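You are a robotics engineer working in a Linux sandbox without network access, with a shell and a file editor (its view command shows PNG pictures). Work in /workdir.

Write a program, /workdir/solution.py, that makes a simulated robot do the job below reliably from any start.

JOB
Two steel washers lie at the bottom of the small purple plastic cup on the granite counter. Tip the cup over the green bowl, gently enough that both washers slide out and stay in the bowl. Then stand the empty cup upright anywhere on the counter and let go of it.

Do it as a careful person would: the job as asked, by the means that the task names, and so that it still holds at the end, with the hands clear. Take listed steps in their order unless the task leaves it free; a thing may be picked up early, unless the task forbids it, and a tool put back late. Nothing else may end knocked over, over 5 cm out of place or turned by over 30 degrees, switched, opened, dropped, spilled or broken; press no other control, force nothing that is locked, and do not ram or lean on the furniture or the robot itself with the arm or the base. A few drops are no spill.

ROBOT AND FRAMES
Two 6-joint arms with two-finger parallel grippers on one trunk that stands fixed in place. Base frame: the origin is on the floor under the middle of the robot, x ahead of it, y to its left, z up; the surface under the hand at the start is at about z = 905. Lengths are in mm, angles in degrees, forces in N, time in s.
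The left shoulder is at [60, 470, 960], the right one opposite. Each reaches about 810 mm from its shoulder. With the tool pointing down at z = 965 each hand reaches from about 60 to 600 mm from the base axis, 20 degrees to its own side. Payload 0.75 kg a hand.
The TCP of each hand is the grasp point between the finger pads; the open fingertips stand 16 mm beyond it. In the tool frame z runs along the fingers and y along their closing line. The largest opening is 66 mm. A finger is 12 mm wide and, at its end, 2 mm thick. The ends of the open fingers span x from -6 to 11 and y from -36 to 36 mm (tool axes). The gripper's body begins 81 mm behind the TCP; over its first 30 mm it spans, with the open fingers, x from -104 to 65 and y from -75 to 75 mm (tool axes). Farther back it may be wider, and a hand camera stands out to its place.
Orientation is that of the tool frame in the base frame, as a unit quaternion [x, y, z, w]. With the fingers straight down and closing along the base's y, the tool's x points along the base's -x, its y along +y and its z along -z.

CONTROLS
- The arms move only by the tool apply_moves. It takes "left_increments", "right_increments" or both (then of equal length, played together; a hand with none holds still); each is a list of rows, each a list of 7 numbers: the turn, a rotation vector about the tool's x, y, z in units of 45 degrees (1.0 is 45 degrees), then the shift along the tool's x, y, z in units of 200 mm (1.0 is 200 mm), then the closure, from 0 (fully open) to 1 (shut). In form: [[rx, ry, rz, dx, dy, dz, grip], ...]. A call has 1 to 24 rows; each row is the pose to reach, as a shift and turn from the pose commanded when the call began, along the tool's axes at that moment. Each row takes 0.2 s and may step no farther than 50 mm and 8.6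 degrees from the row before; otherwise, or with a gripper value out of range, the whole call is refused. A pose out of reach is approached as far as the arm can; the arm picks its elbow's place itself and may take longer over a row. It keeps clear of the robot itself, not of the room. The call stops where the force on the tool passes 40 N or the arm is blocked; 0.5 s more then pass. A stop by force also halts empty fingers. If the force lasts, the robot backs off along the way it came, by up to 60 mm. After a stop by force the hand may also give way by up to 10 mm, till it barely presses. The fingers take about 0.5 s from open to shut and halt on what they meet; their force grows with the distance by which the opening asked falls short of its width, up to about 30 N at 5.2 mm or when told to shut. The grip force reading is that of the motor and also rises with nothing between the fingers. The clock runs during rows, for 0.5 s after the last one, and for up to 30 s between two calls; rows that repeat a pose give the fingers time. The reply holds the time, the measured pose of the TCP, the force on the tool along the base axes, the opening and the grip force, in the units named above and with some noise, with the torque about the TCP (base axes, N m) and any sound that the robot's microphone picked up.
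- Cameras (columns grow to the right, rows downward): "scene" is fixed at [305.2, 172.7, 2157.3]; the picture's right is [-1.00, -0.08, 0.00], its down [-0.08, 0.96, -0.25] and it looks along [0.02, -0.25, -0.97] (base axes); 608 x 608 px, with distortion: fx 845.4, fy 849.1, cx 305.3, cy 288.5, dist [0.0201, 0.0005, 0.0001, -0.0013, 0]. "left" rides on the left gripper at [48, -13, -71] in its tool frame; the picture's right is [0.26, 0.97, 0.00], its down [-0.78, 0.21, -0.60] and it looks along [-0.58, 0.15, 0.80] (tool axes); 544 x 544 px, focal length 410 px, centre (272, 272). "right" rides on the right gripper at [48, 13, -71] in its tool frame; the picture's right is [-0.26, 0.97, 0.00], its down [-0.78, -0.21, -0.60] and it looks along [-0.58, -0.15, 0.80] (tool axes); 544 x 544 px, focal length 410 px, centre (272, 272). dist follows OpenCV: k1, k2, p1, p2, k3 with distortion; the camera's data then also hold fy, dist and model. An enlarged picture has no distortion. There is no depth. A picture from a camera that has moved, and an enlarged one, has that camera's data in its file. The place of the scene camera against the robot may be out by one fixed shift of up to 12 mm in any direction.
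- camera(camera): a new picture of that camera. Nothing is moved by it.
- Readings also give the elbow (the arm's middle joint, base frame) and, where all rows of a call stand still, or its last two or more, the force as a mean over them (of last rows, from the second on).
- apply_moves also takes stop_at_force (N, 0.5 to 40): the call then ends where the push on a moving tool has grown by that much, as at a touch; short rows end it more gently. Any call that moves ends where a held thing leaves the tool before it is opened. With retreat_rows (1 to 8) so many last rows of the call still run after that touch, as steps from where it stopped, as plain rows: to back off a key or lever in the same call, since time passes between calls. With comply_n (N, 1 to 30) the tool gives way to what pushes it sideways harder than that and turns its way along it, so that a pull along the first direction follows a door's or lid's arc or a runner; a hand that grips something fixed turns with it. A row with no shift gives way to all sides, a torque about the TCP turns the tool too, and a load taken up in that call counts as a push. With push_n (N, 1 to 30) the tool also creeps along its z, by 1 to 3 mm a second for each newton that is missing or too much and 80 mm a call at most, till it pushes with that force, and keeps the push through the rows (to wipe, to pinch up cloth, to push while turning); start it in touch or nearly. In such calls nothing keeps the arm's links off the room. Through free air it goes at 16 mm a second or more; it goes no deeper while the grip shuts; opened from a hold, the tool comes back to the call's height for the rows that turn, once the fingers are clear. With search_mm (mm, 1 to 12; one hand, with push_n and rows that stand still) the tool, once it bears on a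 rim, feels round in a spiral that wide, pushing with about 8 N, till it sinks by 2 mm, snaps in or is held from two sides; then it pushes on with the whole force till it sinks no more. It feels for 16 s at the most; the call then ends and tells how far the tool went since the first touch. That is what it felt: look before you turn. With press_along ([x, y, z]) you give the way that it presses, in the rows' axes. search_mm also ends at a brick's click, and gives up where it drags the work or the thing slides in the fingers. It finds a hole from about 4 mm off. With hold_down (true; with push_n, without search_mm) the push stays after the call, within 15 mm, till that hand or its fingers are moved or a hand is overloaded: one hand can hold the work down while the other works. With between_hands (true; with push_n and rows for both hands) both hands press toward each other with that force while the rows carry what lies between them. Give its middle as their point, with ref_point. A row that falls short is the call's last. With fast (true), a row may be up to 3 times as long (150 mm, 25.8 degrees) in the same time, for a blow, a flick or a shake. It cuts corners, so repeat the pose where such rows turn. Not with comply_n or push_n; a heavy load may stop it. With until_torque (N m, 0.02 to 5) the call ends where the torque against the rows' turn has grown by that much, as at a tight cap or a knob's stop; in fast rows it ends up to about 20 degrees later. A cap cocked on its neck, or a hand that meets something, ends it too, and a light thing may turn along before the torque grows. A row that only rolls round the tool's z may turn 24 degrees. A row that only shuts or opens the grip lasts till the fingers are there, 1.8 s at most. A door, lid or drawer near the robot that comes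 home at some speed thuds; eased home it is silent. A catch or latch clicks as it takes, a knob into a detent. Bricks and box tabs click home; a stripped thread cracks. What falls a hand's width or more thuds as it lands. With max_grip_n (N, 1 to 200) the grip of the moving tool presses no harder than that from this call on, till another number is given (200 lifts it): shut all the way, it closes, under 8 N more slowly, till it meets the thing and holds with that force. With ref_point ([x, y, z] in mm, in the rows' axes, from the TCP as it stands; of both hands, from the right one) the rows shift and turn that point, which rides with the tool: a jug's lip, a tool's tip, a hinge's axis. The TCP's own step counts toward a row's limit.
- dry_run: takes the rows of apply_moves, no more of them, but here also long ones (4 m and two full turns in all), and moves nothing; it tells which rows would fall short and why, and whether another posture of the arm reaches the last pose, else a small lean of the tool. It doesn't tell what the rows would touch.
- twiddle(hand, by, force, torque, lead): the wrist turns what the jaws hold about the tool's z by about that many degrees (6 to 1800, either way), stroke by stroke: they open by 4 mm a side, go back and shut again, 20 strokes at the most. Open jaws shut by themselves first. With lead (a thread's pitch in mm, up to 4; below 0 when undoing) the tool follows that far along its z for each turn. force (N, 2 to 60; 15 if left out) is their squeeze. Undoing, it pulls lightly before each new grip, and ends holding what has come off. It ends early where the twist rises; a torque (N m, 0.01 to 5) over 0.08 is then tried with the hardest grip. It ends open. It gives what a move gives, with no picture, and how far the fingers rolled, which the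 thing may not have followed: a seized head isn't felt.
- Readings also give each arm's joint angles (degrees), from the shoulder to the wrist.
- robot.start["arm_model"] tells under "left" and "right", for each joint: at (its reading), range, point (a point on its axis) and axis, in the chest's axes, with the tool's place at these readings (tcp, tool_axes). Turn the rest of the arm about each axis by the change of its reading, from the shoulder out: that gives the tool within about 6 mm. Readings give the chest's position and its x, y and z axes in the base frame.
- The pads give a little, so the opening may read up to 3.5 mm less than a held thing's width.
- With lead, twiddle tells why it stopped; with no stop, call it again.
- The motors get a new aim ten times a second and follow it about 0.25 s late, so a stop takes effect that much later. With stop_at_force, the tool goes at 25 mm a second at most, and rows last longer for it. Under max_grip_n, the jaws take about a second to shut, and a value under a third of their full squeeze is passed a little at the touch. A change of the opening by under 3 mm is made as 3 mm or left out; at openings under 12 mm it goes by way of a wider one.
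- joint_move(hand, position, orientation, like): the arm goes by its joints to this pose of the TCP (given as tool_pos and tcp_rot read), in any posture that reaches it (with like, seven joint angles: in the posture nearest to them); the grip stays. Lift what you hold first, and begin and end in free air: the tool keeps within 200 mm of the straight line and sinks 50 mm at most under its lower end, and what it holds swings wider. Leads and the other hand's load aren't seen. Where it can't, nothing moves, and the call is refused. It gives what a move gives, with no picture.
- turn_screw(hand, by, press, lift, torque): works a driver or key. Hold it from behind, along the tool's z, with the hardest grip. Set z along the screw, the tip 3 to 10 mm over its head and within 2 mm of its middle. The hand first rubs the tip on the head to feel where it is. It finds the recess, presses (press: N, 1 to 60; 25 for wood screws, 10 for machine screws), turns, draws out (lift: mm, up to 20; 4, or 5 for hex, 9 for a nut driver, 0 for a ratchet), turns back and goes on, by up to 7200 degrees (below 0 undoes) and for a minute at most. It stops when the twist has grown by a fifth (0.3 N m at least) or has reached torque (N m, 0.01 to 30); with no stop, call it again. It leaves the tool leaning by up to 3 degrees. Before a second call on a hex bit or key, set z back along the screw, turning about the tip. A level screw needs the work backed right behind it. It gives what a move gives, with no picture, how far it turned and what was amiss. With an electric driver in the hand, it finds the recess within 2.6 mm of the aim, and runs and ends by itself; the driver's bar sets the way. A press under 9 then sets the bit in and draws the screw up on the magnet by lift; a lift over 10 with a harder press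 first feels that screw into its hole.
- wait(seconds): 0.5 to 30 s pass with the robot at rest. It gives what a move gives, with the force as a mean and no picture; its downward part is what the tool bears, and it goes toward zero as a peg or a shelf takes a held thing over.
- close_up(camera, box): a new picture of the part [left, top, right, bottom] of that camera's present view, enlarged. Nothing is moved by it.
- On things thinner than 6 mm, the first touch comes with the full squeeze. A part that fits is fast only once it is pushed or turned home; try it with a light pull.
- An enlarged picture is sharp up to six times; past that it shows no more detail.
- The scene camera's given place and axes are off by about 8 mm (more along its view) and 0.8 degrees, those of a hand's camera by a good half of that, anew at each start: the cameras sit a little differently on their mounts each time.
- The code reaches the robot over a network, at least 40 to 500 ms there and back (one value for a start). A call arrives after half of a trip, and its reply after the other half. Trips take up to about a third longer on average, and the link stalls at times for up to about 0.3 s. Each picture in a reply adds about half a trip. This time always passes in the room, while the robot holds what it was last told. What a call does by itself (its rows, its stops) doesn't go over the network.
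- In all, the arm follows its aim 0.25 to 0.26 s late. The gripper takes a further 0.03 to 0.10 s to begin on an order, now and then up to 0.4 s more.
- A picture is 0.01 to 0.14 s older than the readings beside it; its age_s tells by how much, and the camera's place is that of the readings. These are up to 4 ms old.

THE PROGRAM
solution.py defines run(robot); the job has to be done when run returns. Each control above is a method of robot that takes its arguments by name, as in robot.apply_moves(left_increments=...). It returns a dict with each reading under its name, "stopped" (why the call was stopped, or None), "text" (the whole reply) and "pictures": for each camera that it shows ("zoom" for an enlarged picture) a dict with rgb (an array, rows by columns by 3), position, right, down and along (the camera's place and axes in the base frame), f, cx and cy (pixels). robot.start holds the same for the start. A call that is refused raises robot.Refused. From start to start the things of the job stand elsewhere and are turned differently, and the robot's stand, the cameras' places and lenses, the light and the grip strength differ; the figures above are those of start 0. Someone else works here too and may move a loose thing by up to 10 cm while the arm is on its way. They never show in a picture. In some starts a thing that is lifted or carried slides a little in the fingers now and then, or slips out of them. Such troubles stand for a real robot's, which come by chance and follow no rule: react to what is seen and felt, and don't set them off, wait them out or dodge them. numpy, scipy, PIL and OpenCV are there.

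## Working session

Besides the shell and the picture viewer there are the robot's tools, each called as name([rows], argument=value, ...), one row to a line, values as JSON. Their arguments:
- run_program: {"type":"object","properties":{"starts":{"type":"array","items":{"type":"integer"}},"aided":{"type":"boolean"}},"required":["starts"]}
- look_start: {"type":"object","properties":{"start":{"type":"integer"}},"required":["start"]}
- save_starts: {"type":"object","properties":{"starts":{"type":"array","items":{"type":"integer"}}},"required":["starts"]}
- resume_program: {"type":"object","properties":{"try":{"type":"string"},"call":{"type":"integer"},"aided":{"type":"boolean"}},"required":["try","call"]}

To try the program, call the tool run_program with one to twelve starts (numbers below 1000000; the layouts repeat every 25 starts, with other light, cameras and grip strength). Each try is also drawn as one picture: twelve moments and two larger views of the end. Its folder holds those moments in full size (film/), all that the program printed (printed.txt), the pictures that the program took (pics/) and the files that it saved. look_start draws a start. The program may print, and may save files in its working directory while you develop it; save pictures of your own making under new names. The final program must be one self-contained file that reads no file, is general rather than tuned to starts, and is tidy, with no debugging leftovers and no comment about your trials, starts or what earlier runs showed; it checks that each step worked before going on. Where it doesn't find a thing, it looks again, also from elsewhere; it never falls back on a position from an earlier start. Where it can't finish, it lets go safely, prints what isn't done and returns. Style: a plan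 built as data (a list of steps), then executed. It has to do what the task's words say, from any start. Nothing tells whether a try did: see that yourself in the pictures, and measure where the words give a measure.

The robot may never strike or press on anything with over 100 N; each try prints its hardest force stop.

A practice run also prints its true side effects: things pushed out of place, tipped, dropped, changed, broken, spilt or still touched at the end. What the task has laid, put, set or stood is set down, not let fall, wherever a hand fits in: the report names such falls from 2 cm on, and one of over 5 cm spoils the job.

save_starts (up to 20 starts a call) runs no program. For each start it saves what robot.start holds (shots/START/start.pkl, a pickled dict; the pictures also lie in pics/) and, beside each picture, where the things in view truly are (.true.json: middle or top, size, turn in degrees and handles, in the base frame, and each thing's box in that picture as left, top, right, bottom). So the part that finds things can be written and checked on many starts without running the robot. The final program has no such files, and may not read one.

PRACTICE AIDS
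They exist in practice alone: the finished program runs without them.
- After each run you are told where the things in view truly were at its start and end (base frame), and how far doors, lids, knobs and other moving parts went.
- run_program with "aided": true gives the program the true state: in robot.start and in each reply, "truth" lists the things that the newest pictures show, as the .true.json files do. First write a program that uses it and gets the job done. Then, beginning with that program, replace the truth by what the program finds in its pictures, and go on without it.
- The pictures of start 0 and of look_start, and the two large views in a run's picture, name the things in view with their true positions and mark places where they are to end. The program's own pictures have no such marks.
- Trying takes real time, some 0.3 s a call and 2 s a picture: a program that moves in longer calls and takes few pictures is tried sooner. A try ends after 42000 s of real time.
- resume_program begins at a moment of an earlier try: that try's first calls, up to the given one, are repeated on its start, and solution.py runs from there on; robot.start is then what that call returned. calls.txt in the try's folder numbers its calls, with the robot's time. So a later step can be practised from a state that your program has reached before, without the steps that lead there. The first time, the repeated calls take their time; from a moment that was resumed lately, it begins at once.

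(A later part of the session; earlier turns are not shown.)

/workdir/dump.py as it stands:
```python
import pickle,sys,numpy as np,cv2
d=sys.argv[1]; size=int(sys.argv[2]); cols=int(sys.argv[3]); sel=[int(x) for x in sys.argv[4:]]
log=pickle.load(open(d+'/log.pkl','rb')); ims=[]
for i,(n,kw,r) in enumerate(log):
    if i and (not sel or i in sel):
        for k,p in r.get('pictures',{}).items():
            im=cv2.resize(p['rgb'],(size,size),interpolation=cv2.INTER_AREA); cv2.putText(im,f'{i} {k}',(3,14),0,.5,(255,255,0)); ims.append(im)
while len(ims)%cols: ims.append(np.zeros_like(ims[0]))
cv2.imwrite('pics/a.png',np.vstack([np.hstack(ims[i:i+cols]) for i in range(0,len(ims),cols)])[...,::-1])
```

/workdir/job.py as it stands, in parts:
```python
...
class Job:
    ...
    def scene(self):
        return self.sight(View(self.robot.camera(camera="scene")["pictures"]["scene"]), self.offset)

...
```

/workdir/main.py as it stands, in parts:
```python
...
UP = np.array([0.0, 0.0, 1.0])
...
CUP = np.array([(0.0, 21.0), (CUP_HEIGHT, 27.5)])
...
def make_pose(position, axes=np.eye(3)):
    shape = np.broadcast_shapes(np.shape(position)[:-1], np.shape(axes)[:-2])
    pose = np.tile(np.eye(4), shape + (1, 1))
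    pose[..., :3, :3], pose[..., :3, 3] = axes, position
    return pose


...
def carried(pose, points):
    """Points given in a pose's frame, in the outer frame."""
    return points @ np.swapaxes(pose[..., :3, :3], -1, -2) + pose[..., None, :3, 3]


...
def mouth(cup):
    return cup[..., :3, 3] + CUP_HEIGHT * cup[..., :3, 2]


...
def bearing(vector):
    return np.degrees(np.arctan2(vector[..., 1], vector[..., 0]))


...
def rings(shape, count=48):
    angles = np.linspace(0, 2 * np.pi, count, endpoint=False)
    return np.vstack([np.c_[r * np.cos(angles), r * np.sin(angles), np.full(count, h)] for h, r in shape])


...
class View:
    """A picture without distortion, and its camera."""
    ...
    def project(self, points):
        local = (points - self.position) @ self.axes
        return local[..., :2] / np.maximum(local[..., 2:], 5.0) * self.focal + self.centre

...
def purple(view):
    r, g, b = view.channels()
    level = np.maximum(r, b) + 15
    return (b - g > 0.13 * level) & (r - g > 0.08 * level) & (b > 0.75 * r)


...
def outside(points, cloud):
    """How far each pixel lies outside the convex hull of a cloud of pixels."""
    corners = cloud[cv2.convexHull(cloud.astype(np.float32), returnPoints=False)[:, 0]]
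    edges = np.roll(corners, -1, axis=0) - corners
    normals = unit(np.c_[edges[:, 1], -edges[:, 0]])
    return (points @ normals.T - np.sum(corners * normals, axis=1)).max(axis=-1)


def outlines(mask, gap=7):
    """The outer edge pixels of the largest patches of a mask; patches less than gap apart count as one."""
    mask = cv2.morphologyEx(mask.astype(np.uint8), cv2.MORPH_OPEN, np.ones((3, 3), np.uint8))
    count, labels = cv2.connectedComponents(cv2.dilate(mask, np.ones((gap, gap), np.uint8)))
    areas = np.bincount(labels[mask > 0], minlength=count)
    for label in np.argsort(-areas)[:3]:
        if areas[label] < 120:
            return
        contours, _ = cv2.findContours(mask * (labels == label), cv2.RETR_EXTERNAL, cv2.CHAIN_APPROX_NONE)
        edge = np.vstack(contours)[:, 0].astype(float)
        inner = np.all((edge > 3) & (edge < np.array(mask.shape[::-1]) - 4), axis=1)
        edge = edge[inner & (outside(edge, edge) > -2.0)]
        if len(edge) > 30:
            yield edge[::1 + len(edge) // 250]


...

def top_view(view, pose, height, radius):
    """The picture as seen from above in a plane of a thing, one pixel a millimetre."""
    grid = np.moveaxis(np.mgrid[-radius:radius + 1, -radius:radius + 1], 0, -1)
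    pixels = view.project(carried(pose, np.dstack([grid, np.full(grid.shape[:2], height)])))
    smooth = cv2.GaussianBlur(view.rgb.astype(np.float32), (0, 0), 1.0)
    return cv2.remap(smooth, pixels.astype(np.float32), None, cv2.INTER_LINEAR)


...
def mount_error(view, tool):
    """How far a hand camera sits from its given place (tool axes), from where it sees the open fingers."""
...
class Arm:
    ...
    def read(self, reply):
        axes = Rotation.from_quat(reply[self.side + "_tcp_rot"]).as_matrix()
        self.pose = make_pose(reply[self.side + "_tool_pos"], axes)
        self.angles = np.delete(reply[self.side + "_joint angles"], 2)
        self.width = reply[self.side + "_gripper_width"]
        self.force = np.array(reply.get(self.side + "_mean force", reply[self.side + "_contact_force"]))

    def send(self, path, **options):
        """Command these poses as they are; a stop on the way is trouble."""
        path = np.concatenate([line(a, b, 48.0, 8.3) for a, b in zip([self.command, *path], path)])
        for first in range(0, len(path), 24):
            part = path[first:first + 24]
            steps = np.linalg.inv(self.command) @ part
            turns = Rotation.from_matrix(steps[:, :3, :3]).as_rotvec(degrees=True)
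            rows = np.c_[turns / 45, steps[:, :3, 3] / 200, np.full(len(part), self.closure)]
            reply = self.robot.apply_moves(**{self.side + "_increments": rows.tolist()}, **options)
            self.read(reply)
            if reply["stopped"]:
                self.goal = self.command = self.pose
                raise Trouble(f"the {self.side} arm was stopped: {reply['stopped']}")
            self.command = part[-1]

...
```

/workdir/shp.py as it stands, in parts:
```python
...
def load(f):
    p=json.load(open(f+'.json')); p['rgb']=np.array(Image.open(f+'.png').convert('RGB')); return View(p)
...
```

```bash
cd /workdir && cat runs/006_start4/out.txt | cut -c1-220 && python3 dump.py runs/006_start4 272 6
```

```text
survey [461.2 200.3 914. ] [ 495.7 -109.7  914. ]
plan 0.9 left (-103.91491905009104, 33.0) [array([371.2, 110.3, 914. ])]
== go to the cup
  #2 t11.4 l n18 z1064.7 Fz-3.6 w66.0   t[450,197,957,0] c[490,-118,944,0] w[450,197,921,0]
mount [-10.5   1.1   1.5]
cup [451.1 195.9 996.9] [ 2.  -0.3 57.3]
== close in on the cup
  #6 t14.6 l n6 z1011.5 Fz5.0 w66.0   t[450,197,957,0] c[490,-118,944,0] w[450,197,921,0]
  #7 t15.5 l n1 z1006.5 Fz5.3 w66.0   t[450,197,957,0] c[490,-118,944,0] w[450,197,921,0]
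cup [451.9 197.5 996.3] [ 1.6 -0.5 57.3]
  #9 t17.4 l n4 z983.7 Fz6.5 w66.0   t[450,197,957,0] c[490,-118,944,0] w[450,197,921,0]
cup [451.1 197.6 996.9] [ 1.  -0.7 57.3]
  #11 t19.1 l n3 z968.9 Fz5.1 w66.0   t[450,197,957,0] c[490,-118,944,0] w[450,197,921,0]
cup [450.6 198.1 996.7] [ 1.1 -0.1 57.3]
== grip the cup
  #13 t22.0 l n5 z967.0 Fz4.46 w49.3   t[449,197,957,0] c[490,-118,944,0] w[449,197,921,0]
held unseen
== move the cup within reach
  #15 t25.8 l n13 z985.8 Fz-3.7 w49.1   t[371,111,975,0] c[490,-118,944,0] w[371,111,939,0]
held unseen
  #17 t27.4 l n3 z977.9 Fz5.7 w49.1   t[370,110,967,0] c[490,-118,944,0] w[370,110,932,0]
  #18 t28.8 l n3 z975.4 Fz4.96 w49.1   t[370,110,965,0] c[490,-118,944,0] w[371,110,929,0]
low 8.395797215044126
  #19 t30.1 l n3 z972.7 Fz5.18 w49.1   t[371,109,962,0] c[490,-118,944,0] w[371,110,927,0]
low 5.695797215044308
  #20 t31.4 l n3 z970.4 Fz5.68 w49.1   t[371,109,960,0] c[490,-118,944,0] w[371,109,925,0]
low 3.399463786925139
  #21 t32.7 l n3 z968.8 Fz5.24 w49.1   t[371,109,959,0] c[490,-118,944,0] w[371,109,923,0]
low 1.7994637869251164
  #22 t34.1 l n3 z966.9 Fz5.43 w49.1   t[369,110,957,0] c[490,-118,944,0] w[370,110,921,0]
low -0.10077846778017374
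  #23 t35.4 l n3 z966.7 Fz7.52 w49.1   t[370,109,957,0] c[490,-118,944,0] w[370,109,921,0]
low -0.2976445572871853
  #24 t36.7 l n3 z966.7 Fz8.61 w49.1   t[370,109,957,0] c[490,-118,944,0] w[370,109,921,0]
low -0.2897117097697901
  #25 t38.1 l n3 z966.4 Fz9.87 w49.1   t[370,108,957,0] c[490,-118,944,0] w[370,108,921,0]
low -0.5794717971020873
  #26 t39.4 l n3 z966.3 Fz10.29 w49.1   t[371,108,957,0] c[490,-118,944,0] w[371,108,921,0]
low -0.6696989050882394
held [ 24.6   2.6 -21.3] [ 44.3   6.2 -35.9] centre [374.  108.8 956.5] 8.2
== let go of the cup
  #28 t41.7 l n5 z957.5 Fz4.2 w66.0   t[371,108,957,0] c[490,-118,944,0] w[371,108,921,0]
Could not let go of the cup: the hand camera does not show the cup
  #30 t44.0 l n6 z1048.3 Fz-8.3 w66.0   t[371,108,957,0] c[490,-118,944,0] w[371,108,921,0]
  #31 t45.0 l n1 z1053.1 Fz-8.3 w66.0   t[371,108,957,0] c[490,-118,944,0] w[371,108,921,0]
survey [371.2 111.7 911.7] [ 484.8 -111.6  911.7]
plan 0.5 right (31.845867591839458, 33.0) []
== go to the cup
  #34 t51.2 l n21 z1181.7 Fz-7.5 w66.0   t[371,108,957,0] c[490,-118,944,0] w[371,108,919,0] w[371,108,921,0]
  #35 t54.8 r n14 z1112.7 Fz-9.3 w66.0   t[371,108,957,0] c[490,-118,944,0] w[371,108,919,0] w[371,108,921,0]
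  #36 t58.3 r n14 z1062.1 Fz-3.5 w66.0   t[371,108,957,0] c[490,-118,944,0] w[371,108,919,0] w[371,108,921,0]
mount [ 1.5  2.6 -0.4]
cup [372.7 107.  999. ] [ 0.9 -2.  57.3]
== close in on the cup
  #40 t61.6 r n6 z1009.7 Fz5.5 w66.0   t[371,108,957,0] c[490,-118,944,0] w[371,108,919,0] w[371,108,921,0]
cup [373.3 106.1 999.2] [ 0.8 -1.5 57.3]
  #42 t63.5 r n4 z985.8 Fz0.0 w66.0   t[371,108,957,0] c[490,-118,944,0] w[371,108,919,0] w[371,108,921,0]
cup [374.4 107.4 998.4] [ 2.2 -1.7 57.2]
  #44 t65.5 r n4 z969.6 Fz-1.0 w66.0   t[371,108,957,0] c[490,-118,944,0] w[371,108,919,0] w[371,108,921,0]
cup [374.2 107.  996.4] [ 0.5 -4.7 57.1]
== grip the cup
  #46 t68.6 r n5 z970.4 Fz0.55 w49.0   t[372,107,957,0] c[490,-118,944,0] w[372,108,920,0] w[372,108,922,0]
held [ 23.2   1.  -16.2] [ 47.2  -0.1 -32.5] centre [373.6 107.8 956.2] 2.4
== carry the cup to the bowl
pour (0.48564387651797103, -2.4524019498826206) [ 487.7 -116.8  911.4]
  #49 t74.7 r n23 z1050.3 Fz0.2 w49.0   t[476,-115,1030,0] c[490,-118,944,0] w[475,-115,992,0] w[475,-115,994,0]
held [ 17.7   1.4 -15.6] [ 46.9   1.  -32.9] centre [ 476.8 -115.3 1031.3] 1.2
bowl (array([ 492.7, -116.5,  913.6]), array([-0. , -0.3, 57.3]))
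== tip the cup
  #51 t76.4 r n2 z1057.8 Fz-6.9 w49.0   t[483,-114,1038,1] c[490,-118,944,0] w[483,-114,1000,1] w[483,-114,1002,1]
  #52 t79.7 r n13 z1031.0 Fz-4.1 w48.2   t[500,-84,1022,60] c[490,-118,944,0] w[512,-57,997,60] w[511,-58,998,60]
held [ 18.3   1.6 -17.1] [ 45.8   0.8 -34.4] centre [ 501.3  -84.6 1022.7] 61.8
  #54 t83.3 r n12 z1011.5 Fz6.6 w48.2   t[513,-87,1011,85] c[490,-118,944,0] w[538,-60,1001,85] w[537,-62,1001,85]
  #55 t86.4 r n12 z1006.9 Fz0.3 w48.2   t[519,-96,1011,98] c[490,-118,944,0] w[469,-128,931,0] w[478,-130,933,0]
  #56 t89.6 r n12 z999.8 Fz-1.4 w48.2   t[523,-120,1008,110] c[490,-118,944,0] w[469,-128,931,0] w[478,-130,933,0]
held [ 19.7  -0.3 -17.4] [ 46.7  -0.  -33.2] centre [ 521.9 -119.8 1008.6] 112.6
  #58 t94.7 r n20 z1034.1 Fz-9.8 w48.2   t[508,-83,1030,75] c[490,-118,944,0] w[469,-128,931,0] w[478,-130,933,0]
  #59 t98.6 r n16 z1069.2 Fz-9.8 w48.2   t[482,-115,1049,1] c[490,-118,944,0] w[469,-128,931,0] w[478,-130,933,0]
held [ 17.2   1.1 -17.4] [ 46.5   1.1 -33.5] centre [ 482.9 -114.5 1050.8] 1.0
  #61 t100.7 r n5 z1092.4 Fz0.5 w48.2   t[489,-116,1071,18] c[490,-118,944,0] w[469,-128,931,0] w[478,-130,933,0]
held [ 16.9   1.  -17.5] [ 46.    1.  -34.1] centre [ 489.6 -115.  1073.6] 18.3
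== set the cup down
  #63 t106.3 r n22 z989.0 Fz1.4 w46.3   t[369,104,973,5] c[490,-118,944,0] w[469,-128,931,0] w[478,-130,933,0]
held [ 15.    0.6 -23.6] [ 44.9   0.5 -35.6] centre [370.  104.  972.3] 4.9
  #65 t108.2 r n4 z980.8 Fz-3.1 w46.3   t[374,109,965,4] c[490,-118,944,0] w[469,-128,931,0] w[478,-130,933,0]
  #66 t109.5 r n3 z978.7 Fz-1.89 w46.3   t[374,109,963,4] c[490,-118,944,0] w[469,-128,931,0] w[478,-130,933,0]
low 8.219503068540917
  #67 t110.8 r n3 z979.3 Fz3.06 w46.3   t[375,110,964,5] c[490,-118,944,0] w[469,-128,931,0] w[478,-130,933,0]
low 8.797081303929872
  #68 t112.2 r n3 z975.5 Fz0.57 w46.3   t[375,110,960,4] c[490,-118,944,0] w[469,-128,931,0] w[478,-130,933,0]
low 5.011336566552927
  #69 t113.5 r n3 z976.4 Fz4.69 w46.3   t[376,111,961,5] c[490,-118,944,0] w[469,-128,931,0] w[478,-130,933,0]
low 5.881062668810273
  #70 t114.8 r n3 z976.2 Fz5.92 w46.3   t[376,111,961,5] c[490,-118,944,0] w[469,-128,931,0] w[478,-130,933,0]
low 5.667072403743532
  #71 t116.2 r n3 z974.8 Fz6.21 w46.3   t[377,111,959,5] c[490,-118,944,0] w[469,-128,931,0] w[478,-130,933,0]
low 4.2626001449586965
  #72 t117.5 r n3 z974.1 Fz6.43 w46.3   t[377,111,958,5] c[490,-118,944,0] w[469,-128,931,0] w[478,-130,933,0]
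low 3.5558112161595545
  #73 t118.8 r n3 z974.1 Fz7.56 w46.3   t[377,111,958,5] c[490,-118,944,0] w[469,-128,931,0] w[478,-130,933,0]
low 3.523641193570711
  #74 t120.2 r n3 z973.9 Fz8.77 w46.3   t[377,111,958,5] c[490,-118,944,0] w[469,-128,931,0] w[478,-130,933,0]
low 3.2838816554121877
held [ 14.8   0.7 -23.7] [ 45.5   0.7 -34.9] centre [377.5 111.  957.2] 5.0
== let go of the cup
  #76 t122.7 r n5 z973.9 Fz-0.04 w66.0   t[378,115,957,0] c[490,-118,944,0] w[469,-128,931,0] w[478,-130,933,0]
cup [379.9 113.9 997.5] [ 0.1 -1.7 57.3]
  #78 t126.4 r n13 z1064.8 Fz-9.0 w66.0   t[378,115,957,0] c[490,-118,944,0] w[469,-128,931,0] w[478,-130,933,0]
cup [380.3 113.7 998.8] [ 1.  -1.9 57.3]
== look into the cup
  #80 t128.3 r n4 z1071.9 Fz-8.0 w66.0   t[378,115,957,0] c[490,-118,944,0] w[469,-128,931,0] w[478,-130,933,0]
== withdraw
  #82 t132.3 r n15 z1138.6 Fz9.4 w66.0   t[378,115,957,0] c[490,-118,944,0] w[469,-128,931,0] w[478,-130,933,0]
  #83 t135.9 r n14 z1180.7 Fz10.6 w66.0   t[378,115,957,0] c[490,-118,944,0] w[469,-128,931,0] w[478,-130,933,0]
lag [[ 0.2 -0.1  0.8 -0.   0.5  0.3]
 [-0.  -1.4 -0.3 -0.4 -0.5 -0.5]]
```

View /workdir/pics/a.png

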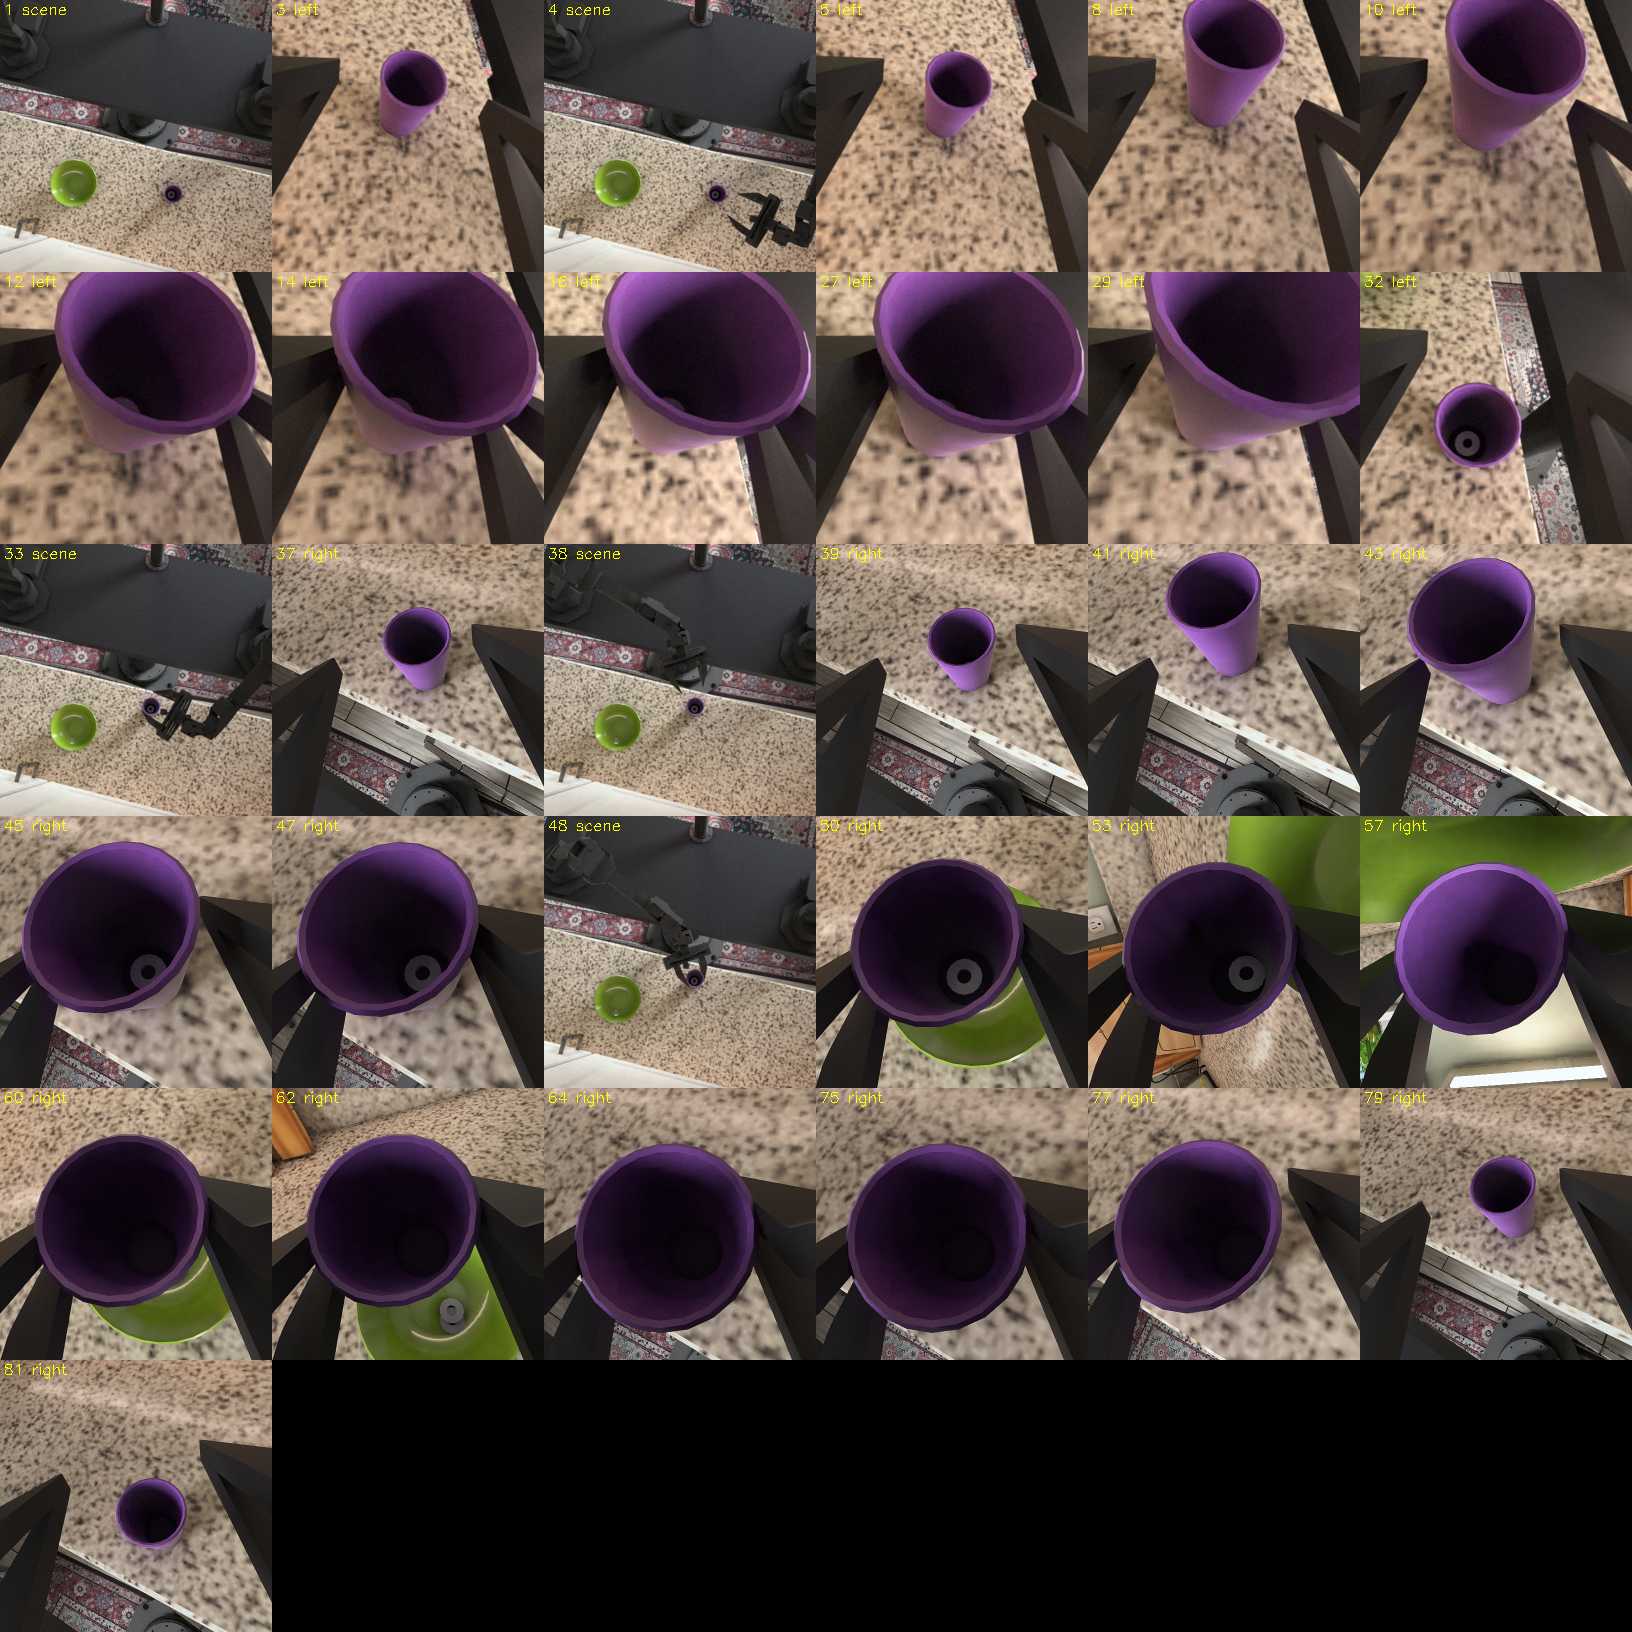

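```bash
cd /workdir && cat > m1.py <<'E'
import pickle,sys,numpy as np,cv2
from main import *
d=sys.argv[1]; sel=[int(x) for x in sys.argv[2:]]
log=pickle.load(open(d+'/log.pkl','rb')); ims=[]
for i in sel:
    p=list(log[i][2]['pictures'].values())[0]; v=View(p); m=purple(v)
    im=v.rgb.copy(); im2=(im*0.5).astype(np.uint8); im2[m]=(im2[m]+[100,0,100]).clip(0,255)
    for e in outlines(m):
        for x,y in e.astype(int): cv2.circle(im2,(int(x),int(y)),2,(0,255,0),-1)
    ims.append(np.vstack([im,im2]))
cv2.imwrite('pics/a.png',np.hstack(ims)[...,::-1])
E
python3 m1.py runs/006_start4 12 14 29
```

```text
(no output)
```

View /workdir/pics/a.png

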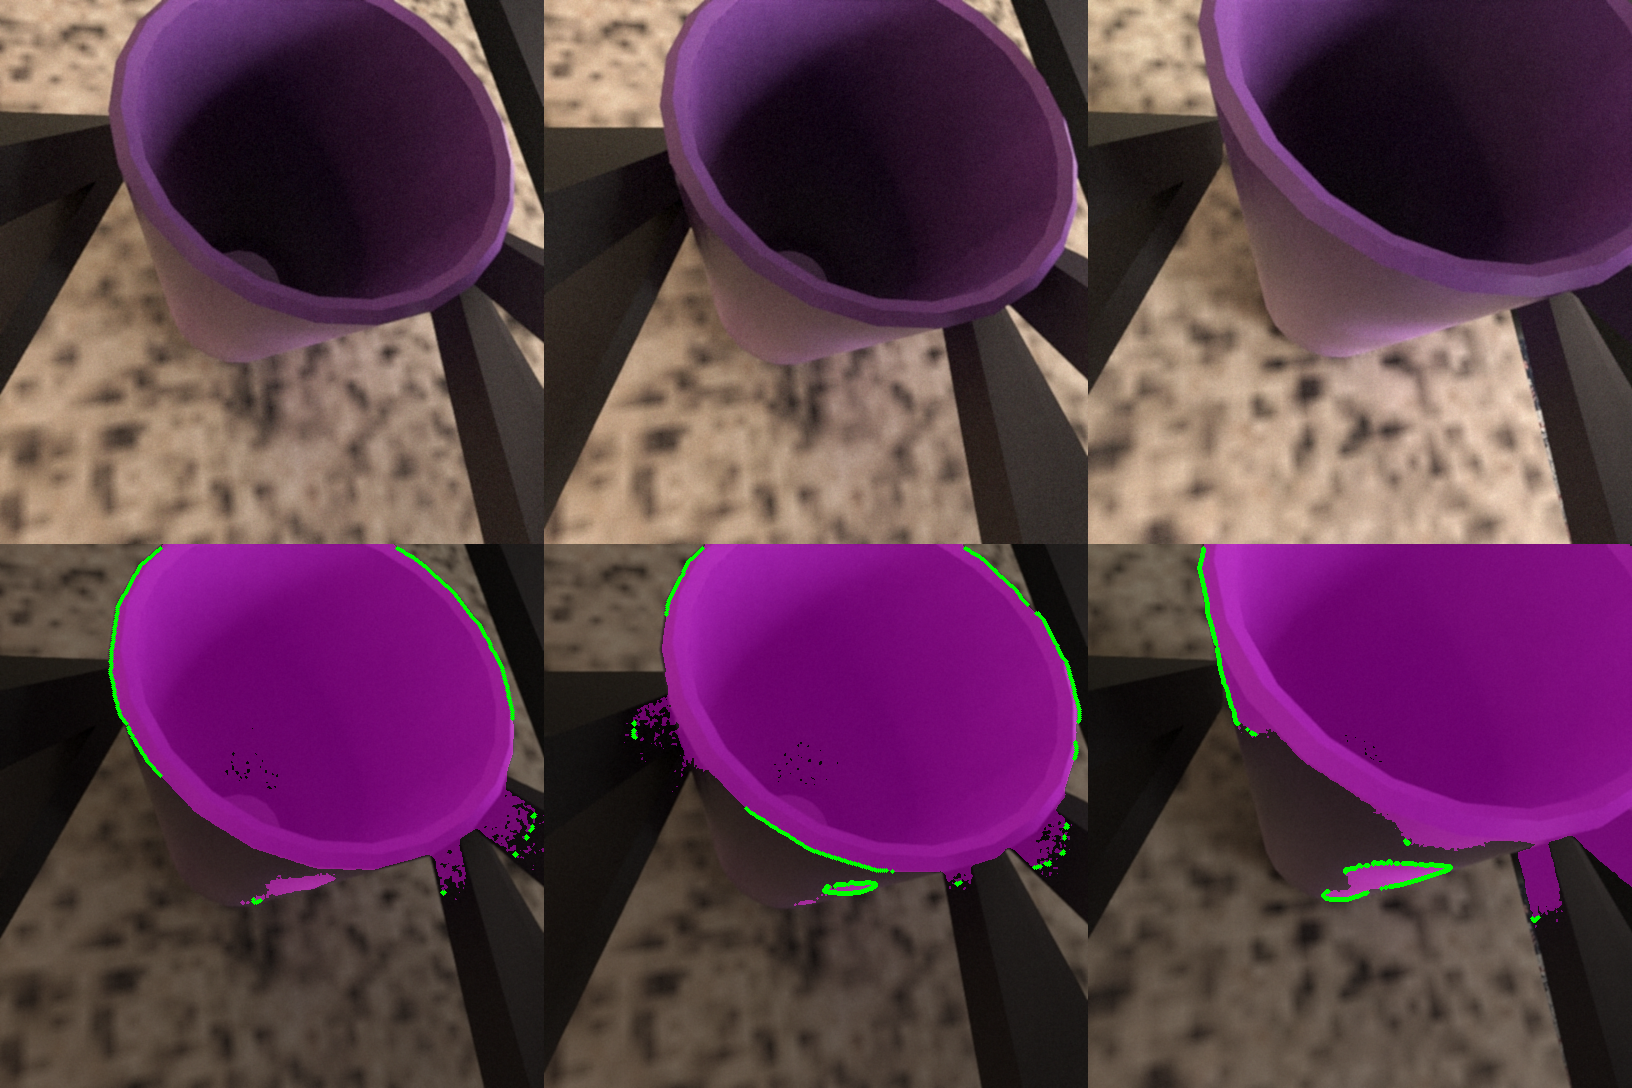

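```bash
cd /workdir && python3 - <<'E'
s=open('main.py').read()
a=s.index("def outlines(mask"); b=s.index("def top_view(")
new='''def patches(mask, gap=7):
    """The (pixels, outer edge pixels) of a mask's largest patches; those less than gap apart count as one."""
    mask = cv2.morphologyEx(mask.astype(np.uint8), cv2.MORPH_OPEN, np.ones((3, 3), np.uint8))
    count, labels = cv2.connectedComponents(cv2.dilate(mask, np.ones((gap, gap), np.uint8)))
    areas = np.bincount(labels[mask > 0], minlength=count)
    for label in np.argsort(-areas)[:3]:
        if areas[label] < 120:
            return
        patch = mask * (labels == label)
        edge = np.vstack(cv2.findContours(patch, cv2.RETR_EXTERNAL, cv2.CHAIN_APPROX_NONE)[0])[:, 0].astype(float)
        edge = edge[np.all((edge > 3) & (edge < np.array(mask.shape[::-1]) - 4), axis=1)]
        if len(edge) > 30:
            yield np.argwhere(patch)[::1 + areas[label] // 1500, ::-1], edge[::1 + len(edge) // 400]


def misfit(edge, cloud):
    """How far each edge pixel lies from a model's outline or from its rim, the cloud's second half."""
    whole, rim = outside(edge, cloud), outside(edge, cloud[len(cloud) // 2:])
    return np.where(np.abs(rim) < np.abs(whole), rim, whole)


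def support(pixels, edge, cloud):
    """The share of a model's round along which edge pixels lie; none if much of the patch lies beyond it."""
    slack = 1.2 + 0.008 * np.ptp(cloud, axis=0).min()
    if np.mean(outside(pixels, cloud) > 2 * slack) > 0.15:
        return 0.0
    spokes = edge[np.abs(misfit(edge, cloud)) < slack] - (cloud.min(axis=0) + cloud.max(axis=0)) / 2
    return len(np.unique(bearing(spokes) // 10)) / 36


def find_level(view, mask, shape, floor):
    """The pose of an upright thing with its foot at a known height, even if partly hidden; or None."""
    model, middle = rings(shape), shape[:, 0].mean()

    def cloud(place):
        return view.project(model + [*place, floor])

    for pixels, edge in patches(mask):
        edge = edge[outside(edge, edge) > -2.0]
        ray = view.ray(edge.mean(axis=0))
        if ray[2] > -0.1:
            continue
        guess = (view.position + ray * (floor + middle - view.position[2]) / ray[2])[:2]
        grid = guess + np.mgrid[-8:9, -8:9].reshape(2, -1).T * shape[-1, 1] / 10
        distances = np.array([outside(edge, cloud(place)) for place in grid])
        start = grid[np.abs(np.clip(distances, -5, 15)).sum(axis=1).argmin()]
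        place = least_squares(lambda p: outside(edge, cloud(p)), start, loss="cauchy").x
        if support(pixels, edge, cloud(place)) > 0.45:
            return make_pose([*place, floor])
    return None


def find_near(view, mask, shape, expected, stiffness, gap=7):
    """A thing's full pose from its outline at close range, or None; stiffness holds its axis."""
    model, height = rings(shape), shape[-1, 0]

    def pose(values):
        axes = expected[:3, :3] @ Rotation.from_rotvec([*values[3:], 0], degrees=True).as_matrix()
        return make_pose(values[:3] - height * axes[:, 2], axes)

    def cloud(values):
        return view.project(carried(pose(values), model))

    def fit(edge, guess, measure, scale):
        return least_squares(lambda v: np.r_[measure(edge, cloud(v)), np.repeat(stiffness * v[3:], 20) / 20],
                             guess, loss="cauchy", f_scale=scale, max_nfev=40)

    start = np.r_[expected[:3, 3] + height * expected[:3, 2], 0, 0]
    depth = (start[:3] - view.position) @ view.axes[:, 2]
    for pixels, edge in patches(mask, gap):
        hull = edge[outside(edge, edge) > -2.0]
        across = depth * (view.ray(hull.mean(axis=0)) - view.ray(cloud(start).mean(axis=0)))
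        guesses = [start, *(fit(hull, guess, outside, 1.5).x for guess in (start, start + np.r_[across, 0, 0]))]
        best = min((fit(edge, guess, misfit, 1.5) for guess in guesses), key=lambda result: result.cost).x
        if support(pixels, edge, cloud(best)) > 0.3:
            return pose(best)
    return None


'''
open('main.py','w').write(s[:a]+new+s[b:])
E
cat > f1.py <<'E'
# replay the close cup fits of a log with truth-based expectation
import pickle,sys,time,numpy as np,cv2
from main import *
np.set_printoptions(precision=1,suppress=True,linewidth=200)
rng=np.random.default_rng(0)
d=sys.argv[1]; log=pickle.load(open(d+'/log.pkl','rb')); ims=[]; mounts={}
last=log[0][2]
for i,(n,kw,r) in enumerate(log):
    if n=='apply_moves': last=r
    if n!='camera' or kw['camera']=='scene': continue
    side=kw['camera']; v=View(r['pictures'][side])
    tool=make_pose(last[side+'_tool_pos'],Rotation.from_quat(last[side+'_tcp_rot']).as_matrix())
    if side not in mounts: mounts[side]=mount_error(v,tool)
    v.position+=tool[:3,:3]@mounts[side]
    t=[t for t in r['truth'] if t['name'][:3]=='toy']
    if not t or (t[0].get('tilt') or 0)>8: continue
    c=np.array(t[0]['centre']); out=[]
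    for k in range(3):
        ax=Rotation.from_rotvec(rng.normal(0,3,3),degrees=True).as_matrix()
        exp=make_pose(c+rng.normal(0,3,3)+42.5*UP-85*ax[:,2],ax)
        t0=time.time(); p=find_near(v,purple(v),CUP,exp,0.5); dt=time.time()-t0
        out.append(None if p is None else np.r_[mouth(p)-c-42.5*UP,p[:2,2]*57.3])
    print(i,side,t[0].get('tilt'),*out,round(dt,2))
    im=v.rgb.copy()
    if p is not None:
        for x,y in v.project(carried(p,rings(CUP))).astype(int): cv2.circle(im,(int(x),int(y)),3,(0,255,0),-1)
    cv2.putText(im,str(i),(3,28),0,1,(255,255,0),2); ims.append(cv2.resize(im,(272,272),interpolation=cv2.INTER_AREA))
while len(ims)%6: ims.append(ims[0]*0)
cv2.imwrite('pics/a.png',np.vstack([np.hstack(ims[i:i+6]) for i in range(0,len(ims),6)])[...,::-1])
E
python3 f1.py runs/006_start4
```

```text
3 left 0 [ 1.4 -1.6 -2.5  2.3 -0.1] [ 1.4 -1.6 -2.5  2.3 -0. ] [ 1.5 -1.5 -2.4  2.3 -0. ] 0.07
5 left 0 [ 1.5 -0.4 -2.1  2.4  0.2] [ 1.5 -0.4 -2.   2.4  0.2] [ 1.5 -0.4 -2.1  2.4  0.2] 0.08
8 left 0 [ 1.3 -0.3 -3.8  1.4 -0.9] [ 1.4 -0.3 -3.7  1.4 -0.9] [ 1.4 -0.3 -3.7  1.4 -0.9] 0.08
10 left 0 [ 1.2  0.7 -2.8  1.8 -0.3] [ 1.2  0.7 -2.8  1.7 -0.3] [ 1.2  0.7 -2.8  1.7 -0.3] 0.1
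12 left 0 [ 0.4  1.1 -2.6  0.4 -0.2] [ 0.4  1.1 -2.6  0.5 -0.2] [ 0.4  1.1 -2.6  0.5 -0.2] 0.12
14 left 0 [ 0.3  1.3 -2.2  1.  -1.3] [ 0.3  1.3 -2.3  1.1 -1.3] [ 0.3  1.3 -2.3  1.1 -1.3] 0.17
16 left 0 [ 0.1 -0.  -1.   0.5 -0.5] [ 0.1  0.  -1.   0.5 -0.5] [ 0.1 -0.  -1.   0.6 -0.6] 0.11
27 left 0 [ 0.6  0.3 -2.3  1.1 -1.1] [ 0.6  0.3 -2.3  1.2 -1.1] [ 0.6  0.3 -2.3  1.2 -1.1] 0.32
29 left 0 [-0.1  5.4  1.5  3.1 -9. ] [ 0.   5.4  2.   3.6 -8.7] [-0.   5.4  1.9  3.5 -8.7] 0.21
32 left 0 [-1.4  0.3 -0.2  2.  -0.4] [-1.4  0.3 -0.2  2.  -0.4] [-1.4  0.3 -0.2  1.9 -0.4] 0.07
37 right 0 [ 1.6 -1.  -0.3  0.8 -2. ] [ 1.6 -1.  -0.3  0.8 -2. ] [ 1.6 -1.  -0.2  0.8 -2. ] 0.06
39 right 0 [ 1.6 -1.1 -0.4  0.8 -2.1] [ 1.7 -1.  -0.5  0.9 -2. ] [ 1.6 -1.1 -0.4  0.8 -2.1] 0.05
41 right 0 [ 2.4 -1.8 -0.3  0.8 -1.4] [ 2.4 -1.8 -0.3  0.8 -1.4] [ 2.4 -1.8 -0.3  0.8 -1.4] 0.07
43 right 0 [ 1.7 -1.5 -0.3  0.5 -2. ] [ 1.7 -1.6 -0.3  0.5 -1.9] [ 1.7 -1.5 -0.3  0.4 -1.9] 0.1
45 right 0 [ 1.3 -1.2 -0.8  0.6 -1. ] [ 1.3 -1.2 -0.8  0.7 -1. ] [ 1.3 -1.2 -0.8  0.7 -1. ] 0.09
47 right 0 [ 1.5 -2.  -0.3  0.8 -1.2] [ 1.5 -2.  -0.3  0.8 -1.2] [ 1.5 -2.  -0.3  0.8 -1.2] 0.09
50 right 0 [ 0.9 -1.2  1.4  0.5 -1.3] [ 0.9 -1.2  1.4  0.6 -1.3] [ 0.9 -1.2  1.4  0.5 -1.3] 0.1
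60 right 1 [ 0.5 -0.1  1.9 -0.3 -0.9] [ 0.5 -0.1  1.9 -0.3 -0.9] [ 0.5 -0.1  1.9 -0.3 -0.9] 0.08
64 right 5 [-0.  -3.5 -0.8 -1.3 -4.7] [-0.  -3.5 -0.8 -1.3 -4.7] [-0.  -3.5 -0.8 -1.3 -4.7] 0.07
75 right 5 [ 1.  -3.6 -1.   0.6 -5.1] [ 1.  -3.7 -1.   0.5 -5.1] [ 1.  -3.6 -1.   0.6 -5.1] 0.08
77 right 0 [ 1.9 -1.1 -1.4  1.2 -0.7] [ 1.9 -1.1 -1.4  1.2 -0.8] [ 1.9 -1.1 -1.4  1.2 -0.7] 0.08
79 right 0 [ 2.3 -1.3 -0.7  1.  -1.9] [ 2.3 -1.2 -0.7  1.  -1.8] [ 2.3 -1.3 -0.7  1.  -1.9] 0.06
81 right 0 [ 0.8 -0.3 -0.8  0.9 -2.1] [ 0.9 -0.3 -0.9  1.  -2.2] [ 0.8 -0.3 -0.9  1.  -2.2] 0.06
```

View /workdir/pics/a.png

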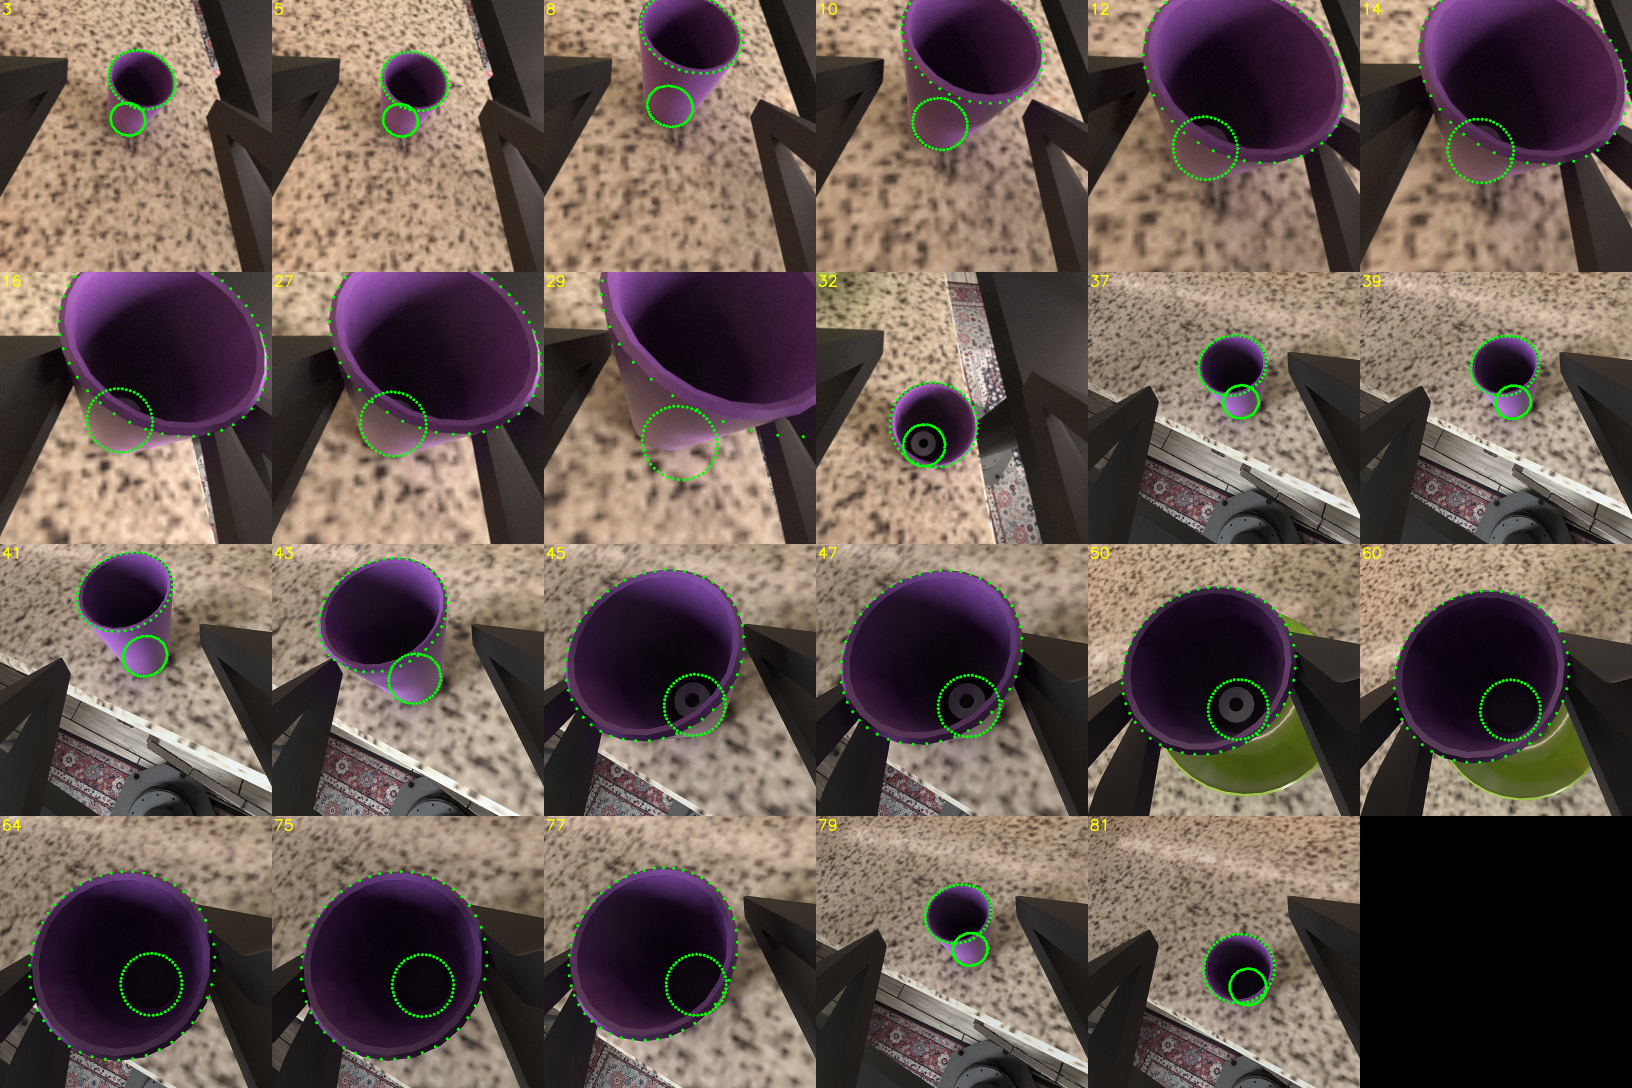

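```bash
cd /workdir && python3 - <<'E'
import pickle,json,glob
log=pickle.load(open('runs/006_start4/log.pkl','rb'))
for t in log[62][2]['truth']: print(t)
print(log[62][2]['text'][:600])
print(log[56][2]['text'])
print(log[55][2]['text'])
import collections
c=collections.Counter()
for f in glob.glob('shots/*/pics/*scene.true.json'):
    j=json.load(open(f))
    for t in (j if isinstance(j,list) else j.get('things',[])): c[(t['name'],tuple(t.get('size',[])))]+=1
for k,v in sorted(c.items()): print(k,v)
E
```

```text
{'name': 'toy cup', 'centre': [489.0, -116.0, 1071.0], 'size': [56.0, 53.0, 85.0], 'yaw': -116.0, 'tilt': 18, 'foot_top_z': [1020.0, 1122.0]}
{'name': 'cereal bowl', 'centre': [490.0, -118.0, 944.0], 'size': [150.0, 150.0, 60.0], 'yaw': 162.0, 'tilt': 0, 'foot_top_z': [914.0, 974.0]}
{'name': 'washer', 'centre': [469.0, -128.0, 931.0], 'size': [24.0, 24.0, 2.0], 'yaw': -40.0, 'tilt': 0, 'foot_top_z': [930.0, 932.0]}
{'name': 'washer', 'centre': [478.0, -130.0, 933.0], 'size': [24.0, 24.0, 2.0], 'yaw': -42.0, 'tilt': 0, 'foot_top_z': [932.0, 934.0]}
{'name': 'granite counter', 'top': [530.0, -50.0, 914.0], 'size': [960.0, 380.0], 'yaw': -90.0}
taken
clock: 89.6
left_tool_pos: [296.4, 471.8, 1186.1]
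left_tcp_rot: [-0.001, 1.0, -0.003, 0.004]
left_contact_force: [3.9, 0.3, 1.0]
left_moment: [-0.05, 0.0, 0.02]
left_gripper_width: 66.0
left_gripper_force: 0.1
left_joint angles: [-0.8, -18.6, 0.0, 84.5, 0.4, 113.6, -0.6]
left_elbow: [21.0, 468.9, 1263.0]
right_tool_pos: [507.9, -118.9, 999.8]
right_tcp_rot: [0.02, 0.874, -0.012, 0.485]
right_contact_force: [11.6, 18.1, -1.4]
right_moment: [-0.18, 0.1, -0.4]
right_gripper_width: 48.2
right_gripper_force: 11.9
right_joint angles: [52.2, 23.4, 0.0, 87.3, -65.0, 49.9, 90.9]
right_elbow: [167.0, -333.0, 1211.9]
right joints allow a turn about the tool's z of: [80.0, -260.0]
chest position: [-0.0, 0.1, 960.1]
chest axes: [[1.0, 0.0, 0.0], [0.0, 1.0, 0.0], [0.0, 0.0, 1.0]]
clock: 86.4
left_tool_pos: [296.5, 471.8, 1186.0]
left_tcp_rot: [-0.001, 1.0, -0.003, 0.004]
left_contact_force: [3.6, -0.1, 2.1]
left_moment: [-0.03, -0.02, 0.04]
left_gripper_width: 66.0
left_gripper_force: 0.0
left_joint angles: [-0.8, -18.6, 0.0, 84.5, 0.4, 113.6, -0.6]
left_elbow: [21.0, 468.9, 1263.0]
right_tool_pos: [505.8, -105.7, 1006.9]
right_tcp_rot: [-0.297, 0.83, -0.177, 0.438]
right_contact_force: [10.4, 16.6, 0.3]
right_moment: [-0.18, 0.17, -0.42]
right_gripper_width: 48.2
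right_gripper_force: 11.5
right_joint angles: [53.0, 24.5, 0.0, 83.2, -60.8, 51.7, 44.9]
right_elbow: [167.0, -327.0, 1207.9]
right joints allow a turn about the tool's z of: [130.0, -220.0]
chest position: [-0.0, 0.1, 960.1]
chest axes: [[1.0, 0.0, 0.0], [0.0, 1.0, 0.0], [0.0, 0.0, 1.0]]
('cereal bowl', (150.0, 150.0, 60.0)) 40
('dishwasher start button', ()) 7
('granite counter', (960.0, 380.0)) 39
('narrow cabinet drawer', ()) 8
('sink tip-out front', ()) 2
('toaster', (156.0, 250.0, 175.0)) 1
('toaster cancel button', ()) 12
('toaster dial', ()) 5
('toaster lever', ()) 3
('toy cup', (56.0, 53.0, 85.0)) 40
('washer', (24.0, 24.0, 2.0)) 32
```

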